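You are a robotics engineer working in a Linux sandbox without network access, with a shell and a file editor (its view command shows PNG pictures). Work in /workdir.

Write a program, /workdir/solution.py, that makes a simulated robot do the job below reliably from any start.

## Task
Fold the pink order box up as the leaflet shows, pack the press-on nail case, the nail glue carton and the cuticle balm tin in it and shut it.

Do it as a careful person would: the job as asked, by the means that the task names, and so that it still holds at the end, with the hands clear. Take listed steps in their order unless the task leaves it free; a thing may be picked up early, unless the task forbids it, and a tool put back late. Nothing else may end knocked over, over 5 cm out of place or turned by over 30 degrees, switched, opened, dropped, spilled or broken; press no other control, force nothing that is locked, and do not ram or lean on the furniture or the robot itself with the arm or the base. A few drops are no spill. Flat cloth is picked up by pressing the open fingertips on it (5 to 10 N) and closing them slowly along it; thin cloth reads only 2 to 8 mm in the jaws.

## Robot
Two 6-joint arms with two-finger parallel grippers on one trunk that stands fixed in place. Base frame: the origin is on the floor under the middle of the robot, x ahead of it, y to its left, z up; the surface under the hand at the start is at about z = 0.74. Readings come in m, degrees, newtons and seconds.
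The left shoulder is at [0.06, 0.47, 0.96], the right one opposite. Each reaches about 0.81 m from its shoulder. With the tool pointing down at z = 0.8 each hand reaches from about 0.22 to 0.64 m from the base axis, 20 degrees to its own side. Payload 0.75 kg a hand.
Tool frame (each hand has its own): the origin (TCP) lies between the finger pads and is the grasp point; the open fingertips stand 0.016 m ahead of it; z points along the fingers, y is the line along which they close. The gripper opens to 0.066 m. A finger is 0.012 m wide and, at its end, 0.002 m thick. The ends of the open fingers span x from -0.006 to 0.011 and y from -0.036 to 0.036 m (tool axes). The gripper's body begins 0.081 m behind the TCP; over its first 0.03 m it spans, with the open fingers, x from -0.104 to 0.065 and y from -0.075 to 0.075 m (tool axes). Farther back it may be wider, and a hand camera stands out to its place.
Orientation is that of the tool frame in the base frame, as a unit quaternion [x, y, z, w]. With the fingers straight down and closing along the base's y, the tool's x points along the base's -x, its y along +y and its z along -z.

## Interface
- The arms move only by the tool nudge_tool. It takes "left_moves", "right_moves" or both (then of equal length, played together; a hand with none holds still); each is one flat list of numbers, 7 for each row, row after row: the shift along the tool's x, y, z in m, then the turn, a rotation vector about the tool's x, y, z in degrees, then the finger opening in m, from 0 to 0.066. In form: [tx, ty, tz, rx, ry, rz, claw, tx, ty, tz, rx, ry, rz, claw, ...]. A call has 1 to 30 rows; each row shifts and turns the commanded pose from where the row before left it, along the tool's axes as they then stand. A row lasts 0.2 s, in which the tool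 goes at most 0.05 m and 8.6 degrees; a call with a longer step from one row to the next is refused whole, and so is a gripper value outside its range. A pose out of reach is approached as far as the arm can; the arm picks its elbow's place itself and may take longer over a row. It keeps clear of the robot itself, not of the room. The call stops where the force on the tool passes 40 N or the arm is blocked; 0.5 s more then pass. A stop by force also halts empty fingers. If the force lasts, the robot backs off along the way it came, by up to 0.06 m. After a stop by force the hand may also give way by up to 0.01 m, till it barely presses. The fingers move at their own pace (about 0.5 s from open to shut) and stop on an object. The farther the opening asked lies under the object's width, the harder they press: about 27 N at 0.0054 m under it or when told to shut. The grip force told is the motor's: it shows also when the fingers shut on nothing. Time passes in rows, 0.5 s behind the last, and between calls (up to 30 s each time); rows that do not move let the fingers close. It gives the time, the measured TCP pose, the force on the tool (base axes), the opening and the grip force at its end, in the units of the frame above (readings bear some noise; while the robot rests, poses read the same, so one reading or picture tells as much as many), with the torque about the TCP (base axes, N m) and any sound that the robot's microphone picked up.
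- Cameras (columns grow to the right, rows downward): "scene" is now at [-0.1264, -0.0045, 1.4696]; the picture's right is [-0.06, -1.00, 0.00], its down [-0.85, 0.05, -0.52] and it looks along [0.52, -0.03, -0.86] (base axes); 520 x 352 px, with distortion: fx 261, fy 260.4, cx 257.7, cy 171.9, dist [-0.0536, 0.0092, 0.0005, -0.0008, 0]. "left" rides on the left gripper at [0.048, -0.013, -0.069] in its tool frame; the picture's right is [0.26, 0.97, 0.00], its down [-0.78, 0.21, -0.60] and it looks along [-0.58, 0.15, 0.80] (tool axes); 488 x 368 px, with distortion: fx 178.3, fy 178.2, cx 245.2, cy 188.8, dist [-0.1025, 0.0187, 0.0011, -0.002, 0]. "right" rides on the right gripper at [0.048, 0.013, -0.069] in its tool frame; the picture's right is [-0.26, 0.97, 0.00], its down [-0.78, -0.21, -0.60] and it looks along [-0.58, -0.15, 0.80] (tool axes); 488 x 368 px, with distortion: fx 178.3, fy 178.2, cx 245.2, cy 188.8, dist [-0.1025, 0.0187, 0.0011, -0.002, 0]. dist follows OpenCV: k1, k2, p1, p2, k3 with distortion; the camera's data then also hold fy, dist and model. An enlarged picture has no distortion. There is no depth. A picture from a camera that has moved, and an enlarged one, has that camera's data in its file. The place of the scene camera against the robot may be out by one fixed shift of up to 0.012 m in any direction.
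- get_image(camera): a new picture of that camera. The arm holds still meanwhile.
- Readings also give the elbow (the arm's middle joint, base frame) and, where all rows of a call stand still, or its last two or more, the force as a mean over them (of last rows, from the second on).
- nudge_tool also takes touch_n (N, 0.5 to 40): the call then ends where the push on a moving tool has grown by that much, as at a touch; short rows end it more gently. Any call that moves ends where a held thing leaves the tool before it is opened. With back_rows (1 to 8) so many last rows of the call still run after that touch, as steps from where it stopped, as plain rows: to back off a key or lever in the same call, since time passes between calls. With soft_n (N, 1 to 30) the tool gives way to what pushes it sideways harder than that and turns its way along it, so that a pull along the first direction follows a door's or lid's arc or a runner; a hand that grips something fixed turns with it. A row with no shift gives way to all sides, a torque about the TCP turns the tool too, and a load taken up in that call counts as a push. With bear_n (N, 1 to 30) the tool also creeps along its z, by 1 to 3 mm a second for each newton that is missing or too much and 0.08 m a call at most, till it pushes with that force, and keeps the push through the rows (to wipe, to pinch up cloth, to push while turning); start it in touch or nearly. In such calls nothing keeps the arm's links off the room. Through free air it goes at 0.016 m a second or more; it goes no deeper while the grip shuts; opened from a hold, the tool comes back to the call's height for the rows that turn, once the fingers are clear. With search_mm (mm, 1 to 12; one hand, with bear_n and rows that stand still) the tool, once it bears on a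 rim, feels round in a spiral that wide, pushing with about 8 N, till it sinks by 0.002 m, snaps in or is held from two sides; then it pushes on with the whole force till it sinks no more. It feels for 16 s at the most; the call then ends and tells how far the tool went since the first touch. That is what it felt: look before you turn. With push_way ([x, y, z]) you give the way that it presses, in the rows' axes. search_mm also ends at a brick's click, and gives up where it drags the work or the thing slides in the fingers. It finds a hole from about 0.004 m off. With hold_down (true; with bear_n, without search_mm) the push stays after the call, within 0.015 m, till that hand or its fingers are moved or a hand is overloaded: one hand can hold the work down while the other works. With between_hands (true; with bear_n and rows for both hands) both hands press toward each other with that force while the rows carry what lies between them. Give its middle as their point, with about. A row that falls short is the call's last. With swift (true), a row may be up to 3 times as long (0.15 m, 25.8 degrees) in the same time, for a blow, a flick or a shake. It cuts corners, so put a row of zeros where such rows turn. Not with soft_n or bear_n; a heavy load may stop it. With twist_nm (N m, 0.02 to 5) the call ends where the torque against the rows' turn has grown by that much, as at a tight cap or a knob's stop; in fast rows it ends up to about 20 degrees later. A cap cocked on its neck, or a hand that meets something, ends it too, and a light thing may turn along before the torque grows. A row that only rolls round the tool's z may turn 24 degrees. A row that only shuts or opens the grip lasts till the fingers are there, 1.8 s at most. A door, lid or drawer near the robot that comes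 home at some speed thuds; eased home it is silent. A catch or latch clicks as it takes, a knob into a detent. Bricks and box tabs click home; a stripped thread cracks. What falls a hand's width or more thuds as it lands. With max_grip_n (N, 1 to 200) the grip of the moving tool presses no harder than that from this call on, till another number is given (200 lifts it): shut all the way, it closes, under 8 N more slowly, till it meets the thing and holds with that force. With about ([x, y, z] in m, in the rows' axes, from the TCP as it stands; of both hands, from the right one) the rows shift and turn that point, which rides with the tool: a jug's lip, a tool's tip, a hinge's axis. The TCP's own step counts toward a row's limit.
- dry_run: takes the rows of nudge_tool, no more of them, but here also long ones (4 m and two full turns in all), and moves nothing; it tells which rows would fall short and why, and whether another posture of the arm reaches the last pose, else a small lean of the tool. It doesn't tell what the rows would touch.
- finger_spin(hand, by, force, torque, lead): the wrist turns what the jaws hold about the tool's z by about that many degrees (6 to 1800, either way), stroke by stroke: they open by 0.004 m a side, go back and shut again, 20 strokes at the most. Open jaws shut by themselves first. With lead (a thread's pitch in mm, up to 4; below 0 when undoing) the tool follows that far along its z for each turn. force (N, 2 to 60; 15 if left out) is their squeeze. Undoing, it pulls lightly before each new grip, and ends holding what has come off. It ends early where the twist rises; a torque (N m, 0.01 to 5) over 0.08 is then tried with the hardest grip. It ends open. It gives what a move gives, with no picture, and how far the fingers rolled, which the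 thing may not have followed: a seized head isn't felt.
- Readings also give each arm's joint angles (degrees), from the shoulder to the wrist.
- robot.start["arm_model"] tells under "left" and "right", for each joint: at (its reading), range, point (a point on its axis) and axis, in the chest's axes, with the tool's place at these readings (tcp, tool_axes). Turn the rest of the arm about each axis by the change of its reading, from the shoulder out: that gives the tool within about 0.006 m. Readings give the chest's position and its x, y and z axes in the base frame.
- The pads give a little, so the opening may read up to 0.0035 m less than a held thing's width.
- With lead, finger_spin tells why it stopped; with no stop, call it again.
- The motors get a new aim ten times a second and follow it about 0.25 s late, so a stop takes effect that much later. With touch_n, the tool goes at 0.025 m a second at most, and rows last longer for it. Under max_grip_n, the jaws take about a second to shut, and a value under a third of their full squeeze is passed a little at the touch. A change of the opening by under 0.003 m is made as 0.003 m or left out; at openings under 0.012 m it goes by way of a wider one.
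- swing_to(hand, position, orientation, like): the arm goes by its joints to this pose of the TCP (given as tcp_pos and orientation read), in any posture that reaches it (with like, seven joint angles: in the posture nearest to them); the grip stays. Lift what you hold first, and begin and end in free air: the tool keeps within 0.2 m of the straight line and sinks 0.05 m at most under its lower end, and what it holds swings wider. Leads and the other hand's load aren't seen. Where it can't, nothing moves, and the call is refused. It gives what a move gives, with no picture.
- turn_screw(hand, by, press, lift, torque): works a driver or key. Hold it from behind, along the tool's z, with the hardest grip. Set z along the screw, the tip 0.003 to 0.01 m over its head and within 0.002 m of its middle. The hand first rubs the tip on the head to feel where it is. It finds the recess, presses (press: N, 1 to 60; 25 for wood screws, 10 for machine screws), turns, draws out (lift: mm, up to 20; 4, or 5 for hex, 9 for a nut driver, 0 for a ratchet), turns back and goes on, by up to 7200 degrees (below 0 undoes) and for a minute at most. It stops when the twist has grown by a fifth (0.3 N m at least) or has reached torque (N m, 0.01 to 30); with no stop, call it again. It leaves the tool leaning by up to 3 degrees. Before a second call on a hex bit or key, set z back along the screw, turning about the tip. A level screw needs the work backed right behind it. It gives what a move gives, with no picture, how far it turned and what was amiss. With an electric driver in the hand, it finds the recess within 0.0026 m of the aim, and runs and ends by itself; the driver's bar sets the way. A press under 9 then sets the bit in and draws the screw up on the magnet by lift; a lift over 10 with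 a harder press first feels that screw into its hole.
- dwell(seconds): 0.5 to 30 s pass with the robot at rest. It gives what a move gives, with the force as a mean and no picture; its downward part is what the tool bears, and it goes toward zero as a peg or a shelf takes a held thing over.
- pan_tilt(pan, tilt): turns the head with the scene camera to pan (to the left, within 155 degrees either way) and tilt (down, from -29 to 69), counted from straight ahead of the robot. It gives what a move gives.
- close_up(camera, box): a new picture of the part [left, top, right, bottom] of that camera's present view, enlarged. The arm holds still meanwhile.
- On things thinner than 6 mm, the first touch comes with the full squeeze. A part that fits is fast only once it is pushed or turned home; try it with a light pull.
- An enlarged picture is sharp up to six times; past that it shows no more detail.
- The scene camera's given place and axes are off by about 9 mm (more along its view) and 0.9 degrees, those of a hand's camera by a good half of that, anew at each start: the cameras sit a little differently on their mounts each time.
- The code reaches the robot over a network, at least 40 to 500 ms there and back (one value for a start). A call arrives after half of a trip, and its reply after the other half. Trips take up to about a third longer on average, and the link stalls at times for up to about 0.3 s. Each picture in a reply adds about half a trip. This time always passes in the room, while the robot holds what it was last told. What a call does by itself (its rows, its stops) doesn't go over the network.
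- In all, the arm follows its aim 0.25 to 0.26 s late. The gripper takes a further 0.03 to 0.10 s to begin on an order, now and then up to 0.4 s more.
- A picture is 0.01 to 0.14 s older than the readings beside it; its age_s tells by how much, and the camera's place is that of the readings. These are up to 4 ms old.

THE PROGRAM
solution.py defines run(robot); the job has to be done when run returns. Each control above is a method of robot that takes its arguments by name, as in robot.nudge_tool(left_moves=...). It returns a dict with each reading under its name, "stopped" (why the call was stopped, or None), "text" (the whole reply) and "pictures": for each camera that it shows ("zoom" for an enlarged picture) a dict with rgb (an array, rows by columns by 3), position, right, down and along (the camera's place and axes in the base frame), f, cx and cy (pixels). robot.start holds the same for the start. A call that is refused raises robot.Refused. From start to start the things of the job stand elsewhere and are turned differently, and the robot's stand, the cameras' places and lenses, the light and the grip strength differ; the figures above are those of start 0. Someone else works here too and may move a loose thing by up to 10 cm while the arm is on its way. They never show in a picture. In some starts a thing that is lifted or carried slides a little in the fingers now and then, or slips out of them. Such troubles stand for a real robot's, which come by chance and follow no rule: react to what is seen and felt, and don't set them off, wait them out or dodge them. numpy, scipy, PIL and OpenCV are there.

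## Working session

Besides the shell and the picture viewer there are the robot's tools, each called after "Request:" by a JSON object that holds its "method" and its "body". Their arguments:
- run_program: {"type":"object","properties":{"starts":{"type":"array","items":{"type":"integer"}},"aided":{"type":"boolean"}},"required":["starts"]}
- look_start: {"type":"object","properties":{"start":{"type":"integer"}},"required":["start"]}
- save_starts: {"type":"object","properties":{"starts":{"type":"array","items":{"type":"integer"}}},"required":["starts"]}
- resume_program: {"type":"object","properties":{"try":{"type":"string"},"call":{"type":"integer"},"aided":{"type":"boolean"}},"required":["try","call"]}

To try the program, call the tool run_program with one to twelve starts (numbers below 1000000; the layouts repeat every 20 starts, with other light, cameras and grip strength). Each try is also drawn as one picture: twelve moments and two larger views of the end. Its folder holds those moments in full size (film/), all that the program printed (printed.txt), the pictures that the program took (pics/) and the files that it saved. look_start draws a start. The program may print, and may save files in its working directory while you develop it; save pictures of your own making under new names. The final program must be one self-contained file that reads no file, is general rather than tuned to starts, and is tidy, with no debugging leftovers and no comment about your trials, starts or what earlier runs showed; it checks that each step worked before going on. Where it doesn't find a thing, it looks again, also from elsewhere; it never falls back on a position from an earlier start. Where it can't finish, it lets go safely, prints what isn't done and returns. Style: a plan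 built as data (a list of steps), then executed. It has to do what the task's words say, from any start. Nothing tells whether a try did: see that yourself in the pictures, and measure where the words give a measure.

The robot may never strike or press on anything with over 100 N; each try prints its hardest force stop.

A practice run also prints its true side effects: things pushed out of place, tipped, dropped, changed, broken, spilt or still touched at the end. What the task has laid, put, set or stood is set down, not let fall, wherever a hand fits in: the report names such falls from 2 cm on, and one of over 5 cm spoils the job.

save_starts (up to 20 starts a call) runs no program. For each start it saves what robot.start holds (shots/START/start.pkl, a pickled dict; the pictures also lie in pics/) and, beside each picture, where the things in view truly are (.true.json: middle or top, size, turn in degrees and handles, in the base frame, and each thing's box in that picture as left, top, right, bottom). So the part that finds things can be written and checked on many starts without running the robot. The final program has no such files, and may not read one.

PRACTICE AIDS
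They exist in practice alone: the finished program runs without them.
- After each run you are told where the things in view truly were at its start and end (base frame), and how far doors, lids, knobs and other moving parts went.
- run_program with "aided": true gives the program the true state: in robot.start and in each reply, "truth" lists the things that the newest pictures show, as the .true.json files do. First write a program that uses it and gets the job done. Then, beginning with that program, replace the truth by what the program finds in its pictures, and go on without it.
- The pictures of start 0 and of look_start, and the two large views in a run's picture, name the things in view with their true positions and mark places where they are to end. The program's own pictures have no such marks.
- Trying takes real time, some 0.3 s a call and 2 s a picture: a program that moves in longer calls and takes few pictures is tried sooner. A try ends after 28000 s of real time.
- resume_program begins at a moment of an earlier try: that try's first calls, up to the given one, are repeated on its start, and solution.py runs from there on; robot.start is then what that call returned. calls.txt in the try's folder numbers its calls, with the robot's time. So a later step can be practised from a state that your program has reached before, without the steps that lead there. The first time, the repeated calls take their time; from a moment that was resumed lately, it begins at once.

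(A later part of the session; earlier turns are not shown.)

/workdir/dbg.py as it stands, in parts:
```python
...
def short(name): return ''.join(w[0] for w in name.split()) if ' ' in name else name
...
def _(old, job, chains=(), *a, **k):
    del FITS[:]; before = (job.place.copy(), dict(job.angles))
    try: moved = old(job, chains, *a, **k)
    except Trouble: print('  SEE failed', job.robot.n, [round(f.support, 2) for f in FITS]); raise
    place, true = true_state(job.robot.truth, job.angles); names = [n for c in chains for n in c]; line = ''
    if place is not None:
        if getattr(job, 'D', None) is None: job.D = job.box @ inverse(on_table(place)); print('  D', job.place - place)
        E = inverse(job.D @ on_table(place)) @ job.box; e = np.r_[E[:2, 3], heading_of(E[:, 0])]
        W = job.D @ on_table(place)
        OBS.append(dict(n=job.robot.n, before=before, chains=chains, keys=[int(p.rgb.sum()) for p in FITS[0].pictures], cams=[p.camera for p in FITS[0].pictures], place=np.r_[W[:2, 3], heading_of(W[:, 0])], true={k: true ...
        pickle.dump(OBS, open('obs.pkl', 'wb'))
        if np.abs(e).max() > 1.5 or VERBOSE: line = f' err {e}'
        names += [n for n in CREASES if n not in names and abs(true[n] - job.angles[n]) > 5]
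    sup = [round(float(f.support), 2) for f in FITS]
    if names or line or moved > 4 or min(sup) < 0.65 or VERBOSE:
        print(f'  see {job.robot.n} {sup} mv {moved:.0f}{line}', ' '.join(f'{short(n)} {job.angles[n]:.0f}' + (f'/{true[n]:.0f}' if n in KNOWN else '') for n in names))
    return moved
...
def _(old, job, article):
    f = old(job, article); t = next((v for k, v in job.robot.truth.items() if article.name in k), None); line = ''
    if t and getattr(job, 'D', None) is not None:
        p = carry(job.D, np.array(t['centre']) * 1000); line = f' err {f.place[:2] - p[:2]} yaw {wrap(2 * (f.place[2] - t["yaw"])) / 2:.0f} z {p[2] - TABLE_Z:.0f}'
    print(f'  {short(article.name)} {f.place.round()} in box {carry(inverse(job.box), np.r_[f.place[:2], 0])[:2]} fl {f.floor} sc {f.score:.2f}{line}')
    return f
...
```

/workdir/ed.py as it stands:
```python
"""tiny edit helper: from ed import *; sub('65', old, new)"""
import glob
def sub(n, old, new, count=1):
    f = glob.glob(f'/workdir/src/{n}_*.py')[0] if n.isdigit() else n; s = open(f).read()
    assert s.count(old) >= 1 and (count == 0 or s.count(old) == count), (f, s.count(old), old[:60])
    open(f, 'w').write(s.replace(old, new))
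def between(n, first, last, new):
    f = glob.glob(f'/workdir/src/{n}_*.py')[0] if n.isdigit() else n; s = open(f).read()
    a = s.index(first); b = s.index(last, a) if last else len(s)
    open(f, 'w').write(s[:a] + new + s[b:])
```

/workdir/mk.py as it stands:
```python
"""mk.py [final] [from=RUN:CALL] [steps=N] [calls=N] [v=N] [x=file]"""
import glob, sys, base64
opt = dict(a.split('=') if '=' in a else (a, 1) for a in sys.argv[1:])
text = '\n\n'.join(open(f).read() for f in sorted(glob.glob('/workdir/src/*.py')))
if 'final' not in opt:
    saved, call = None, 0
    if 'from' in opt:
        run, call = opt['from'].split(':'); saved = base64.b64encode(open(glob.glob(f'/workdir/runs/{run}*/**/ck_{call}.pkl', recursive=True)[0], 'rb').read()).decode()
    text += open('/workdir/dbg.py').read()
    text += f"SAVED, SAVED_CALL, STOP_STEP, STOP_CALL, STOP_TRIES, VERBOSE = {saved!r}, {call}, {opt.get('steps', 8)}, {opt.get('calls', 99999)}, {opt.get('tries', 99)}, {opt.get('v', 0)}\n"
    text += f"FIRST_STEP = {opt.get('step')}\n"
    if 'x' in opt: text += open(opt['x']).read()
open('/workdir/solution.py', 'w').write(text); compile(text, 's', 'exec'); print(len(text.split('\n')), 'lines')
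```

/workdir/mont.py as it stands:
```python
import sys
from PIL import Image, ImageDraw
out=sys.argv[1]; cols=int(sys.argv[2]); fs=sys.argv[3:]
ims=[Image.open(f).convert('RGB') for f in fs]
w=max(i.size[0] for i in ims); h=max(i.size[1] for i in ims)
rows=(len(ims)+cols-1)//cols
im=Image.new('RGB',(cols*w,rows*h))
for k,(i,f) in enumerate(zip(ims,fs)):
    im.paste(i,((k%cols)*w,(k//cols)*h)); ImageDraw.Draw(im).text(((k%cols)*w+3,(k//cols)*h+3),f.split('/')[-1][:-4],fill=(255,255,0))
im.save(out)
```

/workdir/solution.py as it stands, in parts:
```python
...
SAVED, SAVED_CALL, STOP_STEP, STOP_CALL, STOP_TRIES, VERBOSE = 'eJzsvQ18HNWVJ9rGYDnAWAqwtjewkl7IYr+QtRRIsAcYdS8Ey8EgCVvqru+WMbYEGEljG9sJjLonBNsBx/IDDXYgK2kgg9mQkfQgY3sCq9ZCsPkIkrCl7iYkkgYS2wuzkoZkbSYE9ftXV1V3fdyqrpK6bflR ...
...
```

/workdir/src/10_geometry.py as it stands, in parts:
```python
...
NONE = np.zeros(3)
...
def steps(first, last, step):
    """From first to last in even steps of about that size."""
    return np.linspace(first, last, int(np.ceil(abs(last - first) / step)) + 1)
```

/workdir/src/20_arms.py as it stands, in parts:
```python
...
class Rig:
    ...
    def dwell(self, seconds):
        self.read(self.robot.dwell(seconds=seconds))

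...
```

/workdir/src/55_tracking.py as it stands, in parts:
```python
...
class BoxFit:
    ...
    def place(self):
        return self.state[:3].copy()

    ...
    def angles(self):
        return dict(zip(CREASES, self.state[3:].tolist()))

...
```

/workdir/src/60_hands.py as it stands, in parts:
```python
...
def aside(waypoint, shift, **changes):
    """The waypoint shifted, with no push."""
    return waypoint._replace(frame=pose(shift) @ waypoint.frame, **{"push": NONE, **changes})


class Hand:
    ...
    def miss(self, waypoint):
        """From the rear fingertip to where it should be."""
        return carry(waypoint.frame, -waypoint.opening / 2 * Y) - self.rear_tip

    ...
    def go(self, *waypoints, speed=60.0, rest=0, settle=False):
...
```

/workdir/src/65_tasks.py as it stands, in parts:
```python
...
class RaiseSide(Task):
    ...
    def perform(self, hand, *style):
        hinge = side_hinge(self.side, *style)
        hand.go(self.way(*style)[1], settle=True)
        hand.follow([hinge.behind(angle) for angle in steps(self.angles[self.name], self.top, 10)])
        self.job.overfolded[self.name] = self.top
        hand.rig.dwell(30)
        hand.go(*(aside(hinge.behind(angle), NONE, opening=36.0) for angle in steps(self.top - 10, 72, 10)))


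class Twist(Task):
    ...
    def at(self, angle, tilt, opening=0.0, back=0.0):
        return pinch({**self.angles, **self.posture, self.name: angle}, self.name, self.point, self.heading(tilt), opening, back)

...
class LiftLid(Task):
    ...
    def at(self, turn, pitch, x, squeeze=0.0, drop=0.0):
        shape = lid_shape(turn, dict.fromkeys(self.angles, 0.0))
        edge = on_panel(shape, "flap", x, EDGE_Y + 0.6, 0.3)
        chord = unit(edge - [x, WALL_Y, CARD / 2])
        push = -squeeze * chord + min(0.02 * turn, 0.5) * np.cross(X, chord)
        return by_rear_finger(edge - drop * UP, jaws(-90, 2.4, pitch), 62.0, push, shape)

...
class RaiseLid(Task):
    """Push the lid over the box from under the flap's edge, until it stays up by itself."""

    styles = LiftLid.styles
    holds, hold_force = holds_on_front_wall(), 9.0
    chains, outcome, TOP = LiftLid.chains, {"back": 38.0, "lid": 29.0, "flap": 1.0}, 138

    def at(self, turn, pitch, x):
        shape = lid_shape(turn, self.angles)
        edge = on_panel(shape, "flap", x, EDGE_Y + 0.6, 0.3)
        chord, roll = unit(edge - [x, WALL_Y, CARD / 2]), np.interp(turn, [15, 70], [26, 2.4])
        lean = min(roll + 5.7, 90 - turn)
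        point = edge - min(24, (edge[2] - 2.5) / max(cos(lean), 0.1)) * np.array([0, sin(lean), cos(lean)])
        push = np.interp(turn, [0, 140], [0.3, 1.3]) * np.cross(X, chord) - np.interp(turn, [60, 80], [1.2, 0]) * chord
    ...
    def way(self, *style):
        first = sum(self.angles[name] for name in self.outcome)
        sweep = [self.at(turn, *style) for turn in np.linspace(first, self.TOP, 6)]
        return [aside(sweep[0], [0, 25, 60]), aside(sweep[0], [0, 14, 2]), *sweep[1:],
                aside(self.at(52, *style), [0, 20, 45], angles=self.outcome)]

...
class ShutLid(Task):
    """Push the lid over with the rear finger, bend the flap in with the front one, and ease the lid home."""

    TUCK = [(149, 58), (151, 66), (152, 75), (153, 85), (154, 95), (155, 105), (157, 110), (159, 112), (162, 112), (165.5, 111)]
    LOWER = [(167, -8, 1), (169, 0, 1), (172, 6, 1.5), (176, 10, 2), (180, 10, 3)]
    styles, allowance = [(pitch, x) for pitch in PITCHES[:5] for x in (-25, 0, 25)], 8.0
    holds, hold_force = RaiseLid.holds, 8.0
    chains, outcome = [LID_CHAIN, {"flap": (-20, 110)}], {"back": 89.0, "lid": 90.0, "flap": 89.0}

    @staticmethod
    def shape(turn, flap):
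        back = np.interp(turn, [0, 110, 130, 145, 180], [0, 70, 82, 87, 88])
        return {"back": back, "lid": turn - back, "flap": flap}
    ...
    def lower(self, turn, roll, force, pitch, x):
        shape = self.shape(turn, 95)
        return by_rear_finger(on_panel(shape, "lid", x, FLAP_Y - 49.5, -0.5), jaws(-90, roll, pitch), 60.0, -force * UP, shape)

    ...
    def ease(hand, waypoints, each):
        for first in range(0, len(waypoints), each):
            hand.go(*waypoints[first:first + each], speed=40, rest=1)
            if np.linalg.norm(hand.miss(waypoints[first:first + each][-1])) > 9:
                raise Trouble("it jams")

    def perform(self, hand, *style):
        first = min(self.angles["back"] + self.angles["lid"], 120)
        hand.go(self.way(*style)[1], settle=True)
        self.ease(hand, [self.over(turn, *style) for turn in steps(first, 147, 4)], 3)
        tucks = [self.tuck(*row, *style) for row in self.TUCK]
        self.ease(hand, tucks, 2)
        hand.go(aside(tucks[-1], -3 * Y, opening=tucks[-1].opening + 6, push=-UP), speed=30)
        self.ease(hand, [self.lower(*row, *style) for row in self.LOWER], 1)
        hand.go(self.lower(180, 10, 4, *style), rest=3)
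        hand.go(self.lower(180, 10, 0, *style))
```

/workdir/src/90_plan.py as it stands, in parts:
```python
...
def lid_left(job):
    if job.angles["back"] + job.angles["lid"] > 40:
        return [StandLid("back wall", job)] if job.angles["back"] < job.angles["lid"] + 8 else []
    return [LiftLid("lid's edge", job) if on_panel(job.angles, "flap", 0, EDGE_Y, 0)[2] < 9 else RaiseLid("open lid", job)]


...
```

Request:
{"method": "resume_program", "body": {"try": "086_start5", "call": 854, "aided": true}}

```text
start 5: the program ran to its end; ended at 2176 s after 84 calls; force stops 0; side effects: none; picture: runs/087_start5/film.png
truly, at the start (base frame, m): pink order box middle [0.327, -0.139, 0.741], turned -146.0 degrees; press-on nail case middle [0.509, -0.004, 0.756], turned -132.0 degrees; pink order box inside top [0.328, -0.14, 0.743], turned -146.0 degrees; nail glue carton middle [0.45, 0.05, 0.756], turned -132.0 degrees; cuticle balm tin middle [0.394, 0.1, 0.756], turned -132.0 degrees; pink order box left front ear middle [0.362, -0.003, 0.741], turned to -0.0 degrees (shut 90.0, open 0.0); order board middle [0.45, 0.05, 0.744], turned -132.0 degrees; pink order box back wall middle [0.378, -0.214, 0.741], turned to -0.0 degrees (shut 90.0, open 0.0); pink order box right side middle [0.24, -0.198, 0.741], turned to -0.0 degrees (shut 90.0, open 0.0); pink order box front wall middle [0.276, -0.064, 0.741], turned to -0.0 degrees (shut 90.0, open 0.0); pink order box inner wall middle [0.246, -0.02, 0.741], turned to 0.0 degrees (shut 90.0, open 0.0); pink order box left side middle [0.414, -0.08, 0.741], turned to -0.0 degrees (shut 90.0, open 0.0); pink order box wall top middle [0.261, -0.042, 0.741], turned to -0.0 degrees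 (shut 90.0, open 0.0); pink order box right back ear middle [0.29, -0.272, 0.741], turned to 0.0 degrees (shut 90.0, open 0.0); pink order box right front ear middle [0.188, -0.121, 0.741], turned to -0.0 degrees (shut 90.0, open 0.0); pink order box left back ear middle [0.464, -0.154, 0.741], turned to 0.0 degrees (shut 90.0, open 0.0)
truly, at the end (base frame, m): pink order box middle [0.315, -0.101, 0.741], turned -162.0 degrees; press-on nail case middle [0.345, -0.093, 0.751], turned 108.0 degrees; pink order box inside top [0.315, -0.103, 0.743], turned -162.0 degrees; nail glue carton middle [0.288, -0.131, 0.751], turned 18.0 degrees; cuticle balm tin middle [0.279, -0.089, 0.752], turned -25.0 degrees; pink order box back wall middle [0.335, -0.166, 0.765], turned to 87.5 degrees (shut 90.0, open 0.0); pink order box right lid wing middle [0.242, -0.13, 0.768], turned to 88.1 degrees (shut 90.0, open 0.0); pink order box lid middle [0.317, -0.108, 0.786], turned to 95.2 degrees (shut 90.0, open 0.0); pink order box right side middle [0.237, -0.126, 0.765], turned to 89.7 degrees (shut 90.0, open 0.0); order box leaflet middle [0.623, -0.416, 0.873], turned -135.0 degrees; pink order box left lid wing middle [0.39, -0.082, 0.768], turned to 88.5 degrees (shut 90.0, open 0.0); pink order box left side middle [0.392, -0.076, 0.765], turned to 89.7 degrees (shut 90.0, open 0.0); pink order box wall top middle [0.295, -0.041, 0.789], turned to 88.9 degrees (shut 90.0, open 0.0); pink order box right front ear middle [0.245, -0.057, 0.765], turned to 89.6 degrees (shut 90.0, open 0.0); pink order box lid flap middle [0.298, -0.049, 0.764], turned to 84.4 degrees (shut 90.0, open 0.0); pink order box inner wall middle [0.296, -0.044, 0.765], turned to 90.2 degrees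 (shut 90.0, open 0.0)
truly, parts that move: pink order box left front ear turns from 90 (shut) to 0 (open) degrees: -0 at the start, -0 to 90.9 on the way, 90.9 at the end; pink order box back wall turns from 90 (shut) to 0 (open) degrees: -0 at the start, -0 to 87.5 on the way, 87.5 at the end; pink order box right side turns from 90 (shut) to 0 (open) degrees: -0 at the start, -0 to 89.7 on the way, 89.7 at the end; pink order box front wall turns from 90 (shut) to 0 (open) degrees: -0 at the start, -0 to 90.6 on the way, 89.4 at the end; pink order box inner wall turns from 90 (shut) to 0 (open) degrees: 0 at the start, 0 to 90.4 on the way, 90.2 at the end; pink order box left side turns from 90 (shut) to 0 (open) degrees: -0 at the start, -0 to 89.8 on the way, 89.7 at the end; pink order box wall top turns from 90 (shut) to 0 (open) degrees: -0 at the start, -0 to 88.9 on the way, 88.9 at the end; pink order box right back ear turns from 90 (shut) to 0 (open) degrees: 0 at the start, 0 to 90.2 on the way, 89.4 at the end
62 [0.89] mv 1 err [-0.8  2.2  0. ] top 98/89
   {} [ 0.5 -0.2  0.1] gap 66
       866 box [ 0.9 -1.6  0. ] front 91 top 89 inner 90
   {'back': 42, 'lid': 24, 'flap': 54} [ 0.4 -0.3  0.7] gap 66
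       869 box [ 0.9 -1.5 -0. ] back 40 lid 27
   {'back': 50, 'lid': 28, 'flap': 54} [-0.5 -0.8  1.1] gap 66
       872 box [ 0.8 -1.3 -0. ] back 48 lid 31
   {'back': 57, 'lid': 33, 'flap': 54} [ 0.5 -0.   1. ] gap 66
       875 box [ 0.8 -1.3 -0. ] back 55 lid 35
   {'back': 64, 'lid': 37, 'flap': 54} [-0.2 -0.8  0.7] gap 66
       878 box [ 0.7 -1.3 -0.1] back 63 lid 39
   {'back': 71, 'lid': 41, 'flap': 54} [ 0.2 -0.2  0.9] gap 66
       881 box [ 0.7 -1.2 -0.2] back 71 lid 43
   {'back': 78, 'lid': 46, 'flap': 54} [ 0.3 -0.4  0.9] gap 66
       884 box [ 0.7 -1.  -0.2] back 77 lid 48
   {'back': 84, 'lid': 52, 'flap': 54} [0.  0.4 0.1] gap 66
       887 box [ 0.7 -1.  -0.1] back 80 lid 57
   {'back': 87, 'lid': 60, 'flap': 54} [-0.4  0.6  1.2] gap 66
       890 box [ 0.7 -1.  -0.2] back 87 lid 62
   {'back': 87, 'lid': 64, 'flap': 66} [ 1.6  0.1 -0.7] gap 66
       893 box [ 0.7 -1.  -0.2] back 85 lid 67 flap 61
   {'back': 87, 'lid': 66, 'flap': 85} [ 1.2 -2.3  0.9] gap 60
       896 box [ 0.7 -1.1 -0.2] lid 70 flap 83
   {'back': 87, 'lid': 68, 'flap': 105} [ 1.3 -1.4  0.4] gap 52
       899 box [ 0.6 -0.6 -0.2] lid 73 flap 102
   {'back': 87, 'lid': 72, 'flap': 112} [ 1.1 -3.3  0.3] gap 50
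       902 box [ 0.5 -0.1  0. ] lid 77 flap 113
   {'back': 88, 'lid': 78, 'flap': 111} [ 1.5 -2.4  1.2] gap 49
       905 box [ 0.3 -0.2  0.1] lid 83
   {'back': 88, 'lid': 78, 'flap': 111} [-0.3 -0.8  2.1] gap 56
       908 box [ 0.4 -0.   0.1] flap 94
   {'back': 88, 'lid': 79, 'flap': 95} [ 1.4 -3.7  3.2] gap 60
       911 box [0.4 0.  0.1] back 87
   {'back': 88, 'lid': 81, 'flap': 95} [ 1.2 -3.9  2.3] gap 60
       914 box [ 0.4 -0.   0.1] lid 84
   {'back': 88, 'lid': 84, 'flap': 95} [ 1.2 -3.8  4. ] gap 60
       917 box [ 0.4 -0.   0.1] lid 89 flap 90
   {'back': 88, 'lid': 88, 'flap': 95} [ 0.8 -3.5  3.4] gap 60
       920 box [ 0.4 -0.   0. ] lid 92 flap 88
   {'back': 88, 'lid': 92, 'flap': 95} [ 0.1 -2.8  2.9] gap 60
       923 box [ 0.5 -0.  -0. ] lid 95 flap 84
   {'back': 88, 'lid': 92, 'flap': 95} [ 0.1 -2.8  3.1] gap 60
       926 box [ 0.6  0.1 -0.1] 
   {'back': 88, 'lid': 92, 'flap': 95} [ 0.2 -3.   3.2] gap 60
       929 box [ 0.6  0.1 -0.1] 
  see 938 [0.77] mv 3 err [-0.7  2.4  0.2] back 88/88 lid 91/95 flap 89 top 98/89
END 938 pics 47 t 2176.1
```

View /workdir/runs/087_start5/film.png

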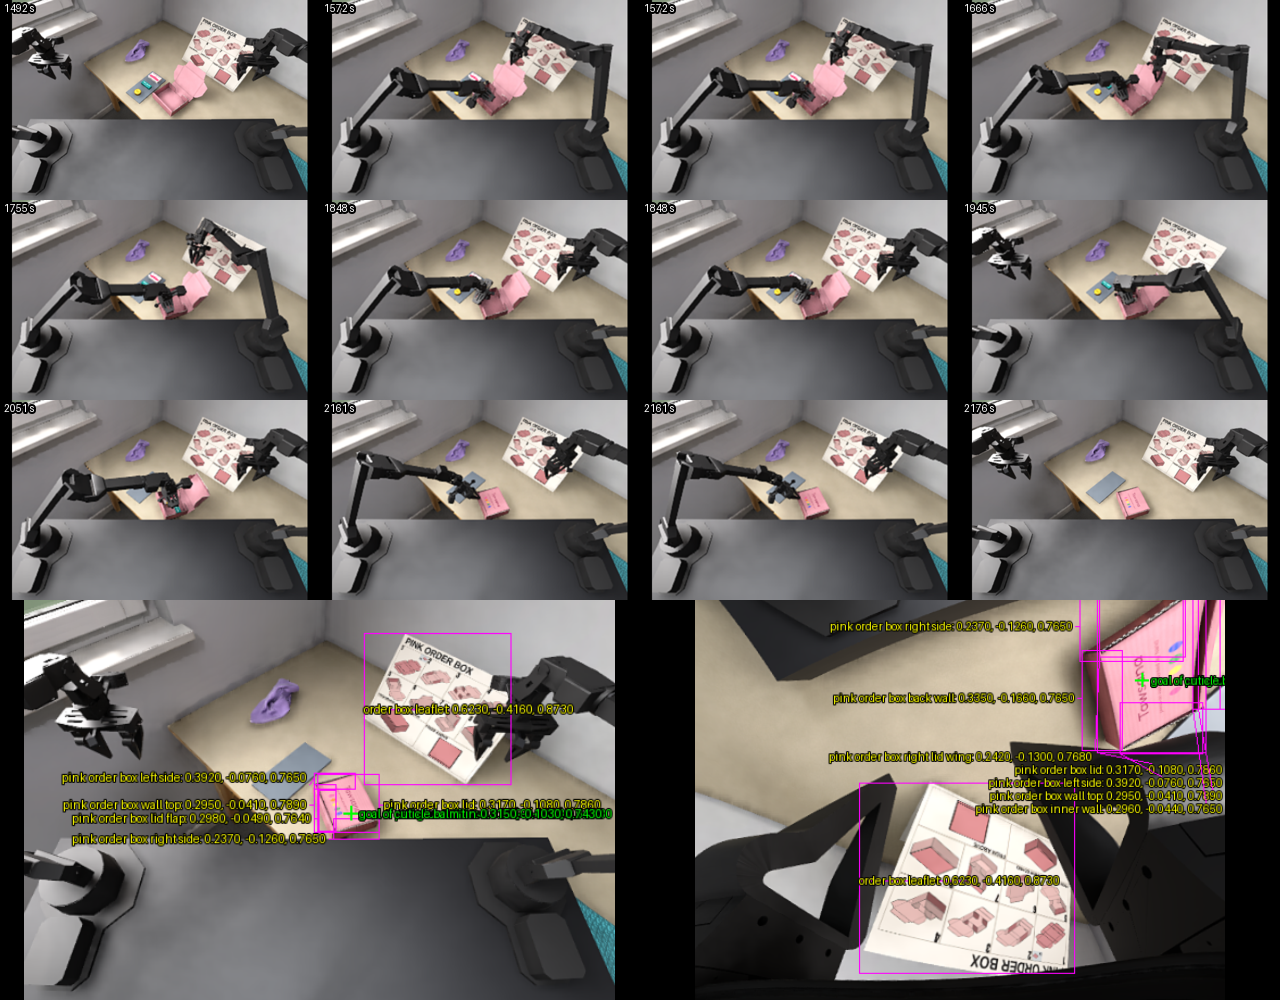

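```bash
cd /workdir; ls runs/087_start5/pics | tail -3; python3 mont.py v/a.png 1 runs/087_start5/pics/$(ls runs/087_start5/pics | grep zoom.png | tail -1)
```

```text
998_zoom.png
999_right.json
999_right.png
```

View /workdir/v/a.png

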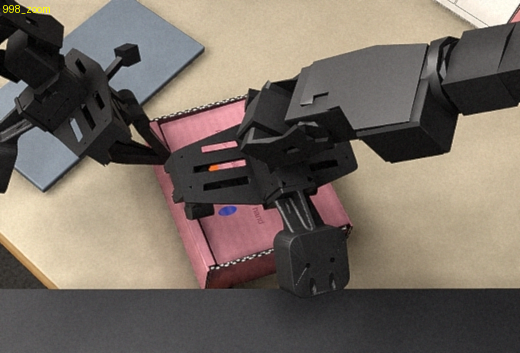

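```bash
cd /workdir && cat > e1.py <<'EOF'
from ed import *
sub('65','LOWER = [(167, -8, 1), (169, 0, 1), (172, 6, 1.5), (176, 10, 2), (180, 10, 3)]','LOWER = [(167, -8, 0.5), (169, 0, 0.5), (172, 6, 0.5), (175, 10, 0.5)]')
sub('65','''        hand.go(self.lower(180, 10, 4, *style), rest=3)
        hand.go(self.lower(180, 10, 0, *style))
''','''        for force in steps(-0.5, 7, 0.75):
            home = self.lower(179.5, 10, force, *style)
            self.ease(hand, [home], 1)
            if hand.miss(home)[2] > -0.8:
                break
        hand.rig.dwell(30)
''')
sub('65','{"back": 38.0, "lid": 29.0, "flap": 1.0}, 138','{"back": 26.0, "lid": 26.0, "flap": 1.0}, 126')
sub('65','''        hand.rig.dwell(30)
        hand.go(*(aside(self.at(turn, *style), NONE) for turn in steps(self.TOP - 8, 52, 9)), aside(self.at(52, *style), 20 * Y), speed=90)''','''        hand.rig.dwell(20)
        hand.go(*(aside(self.at(turn, *style), NONE) for turn in steps(self.TOP - 8, 42, 9)), aside(self.at(42, *style), 20 * Y), speed=90)''')
sub('65','aside(self.at(52, *style), [0, 20, 45], angles=self.outcome)','aside(self.at(42, *style), [0, 24, 55], angles=self.outcome)')
sub('90','job.angles["back"] + job.angles["lid"] > 40','job.angles["back"] + job.angles["lid"] > 34')
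sub('dbg.py',"if names or line or moved > 4 or min(sup) < 0.65 or VERBOSE:","if chains or len(names) > 1 or moved > 6 or min(sup) < 0.65 or VERBOSE:")
sub('dbg.py',"abs(true[n] - job.angles[n]) > 5]","abs(true[n] - job.angles[n]) > (5 if n != 'top' else 12)]")
sub('dbg.py',"if np.abs(e).max() > 1.5 or","if np.abs(e).max() > 2.5 or")
sub('dbg.py',"    print(f'  {short(article.name)}","    if VERBOSE or f.score < 0.5 or (line and np.abs(f.place[:2] - p[:2]).max() > 3): print(f'  {short(article.name)}")
EOF
python3 e1.py; python3 mk.py tries=5
```

```text
2271 lines
```

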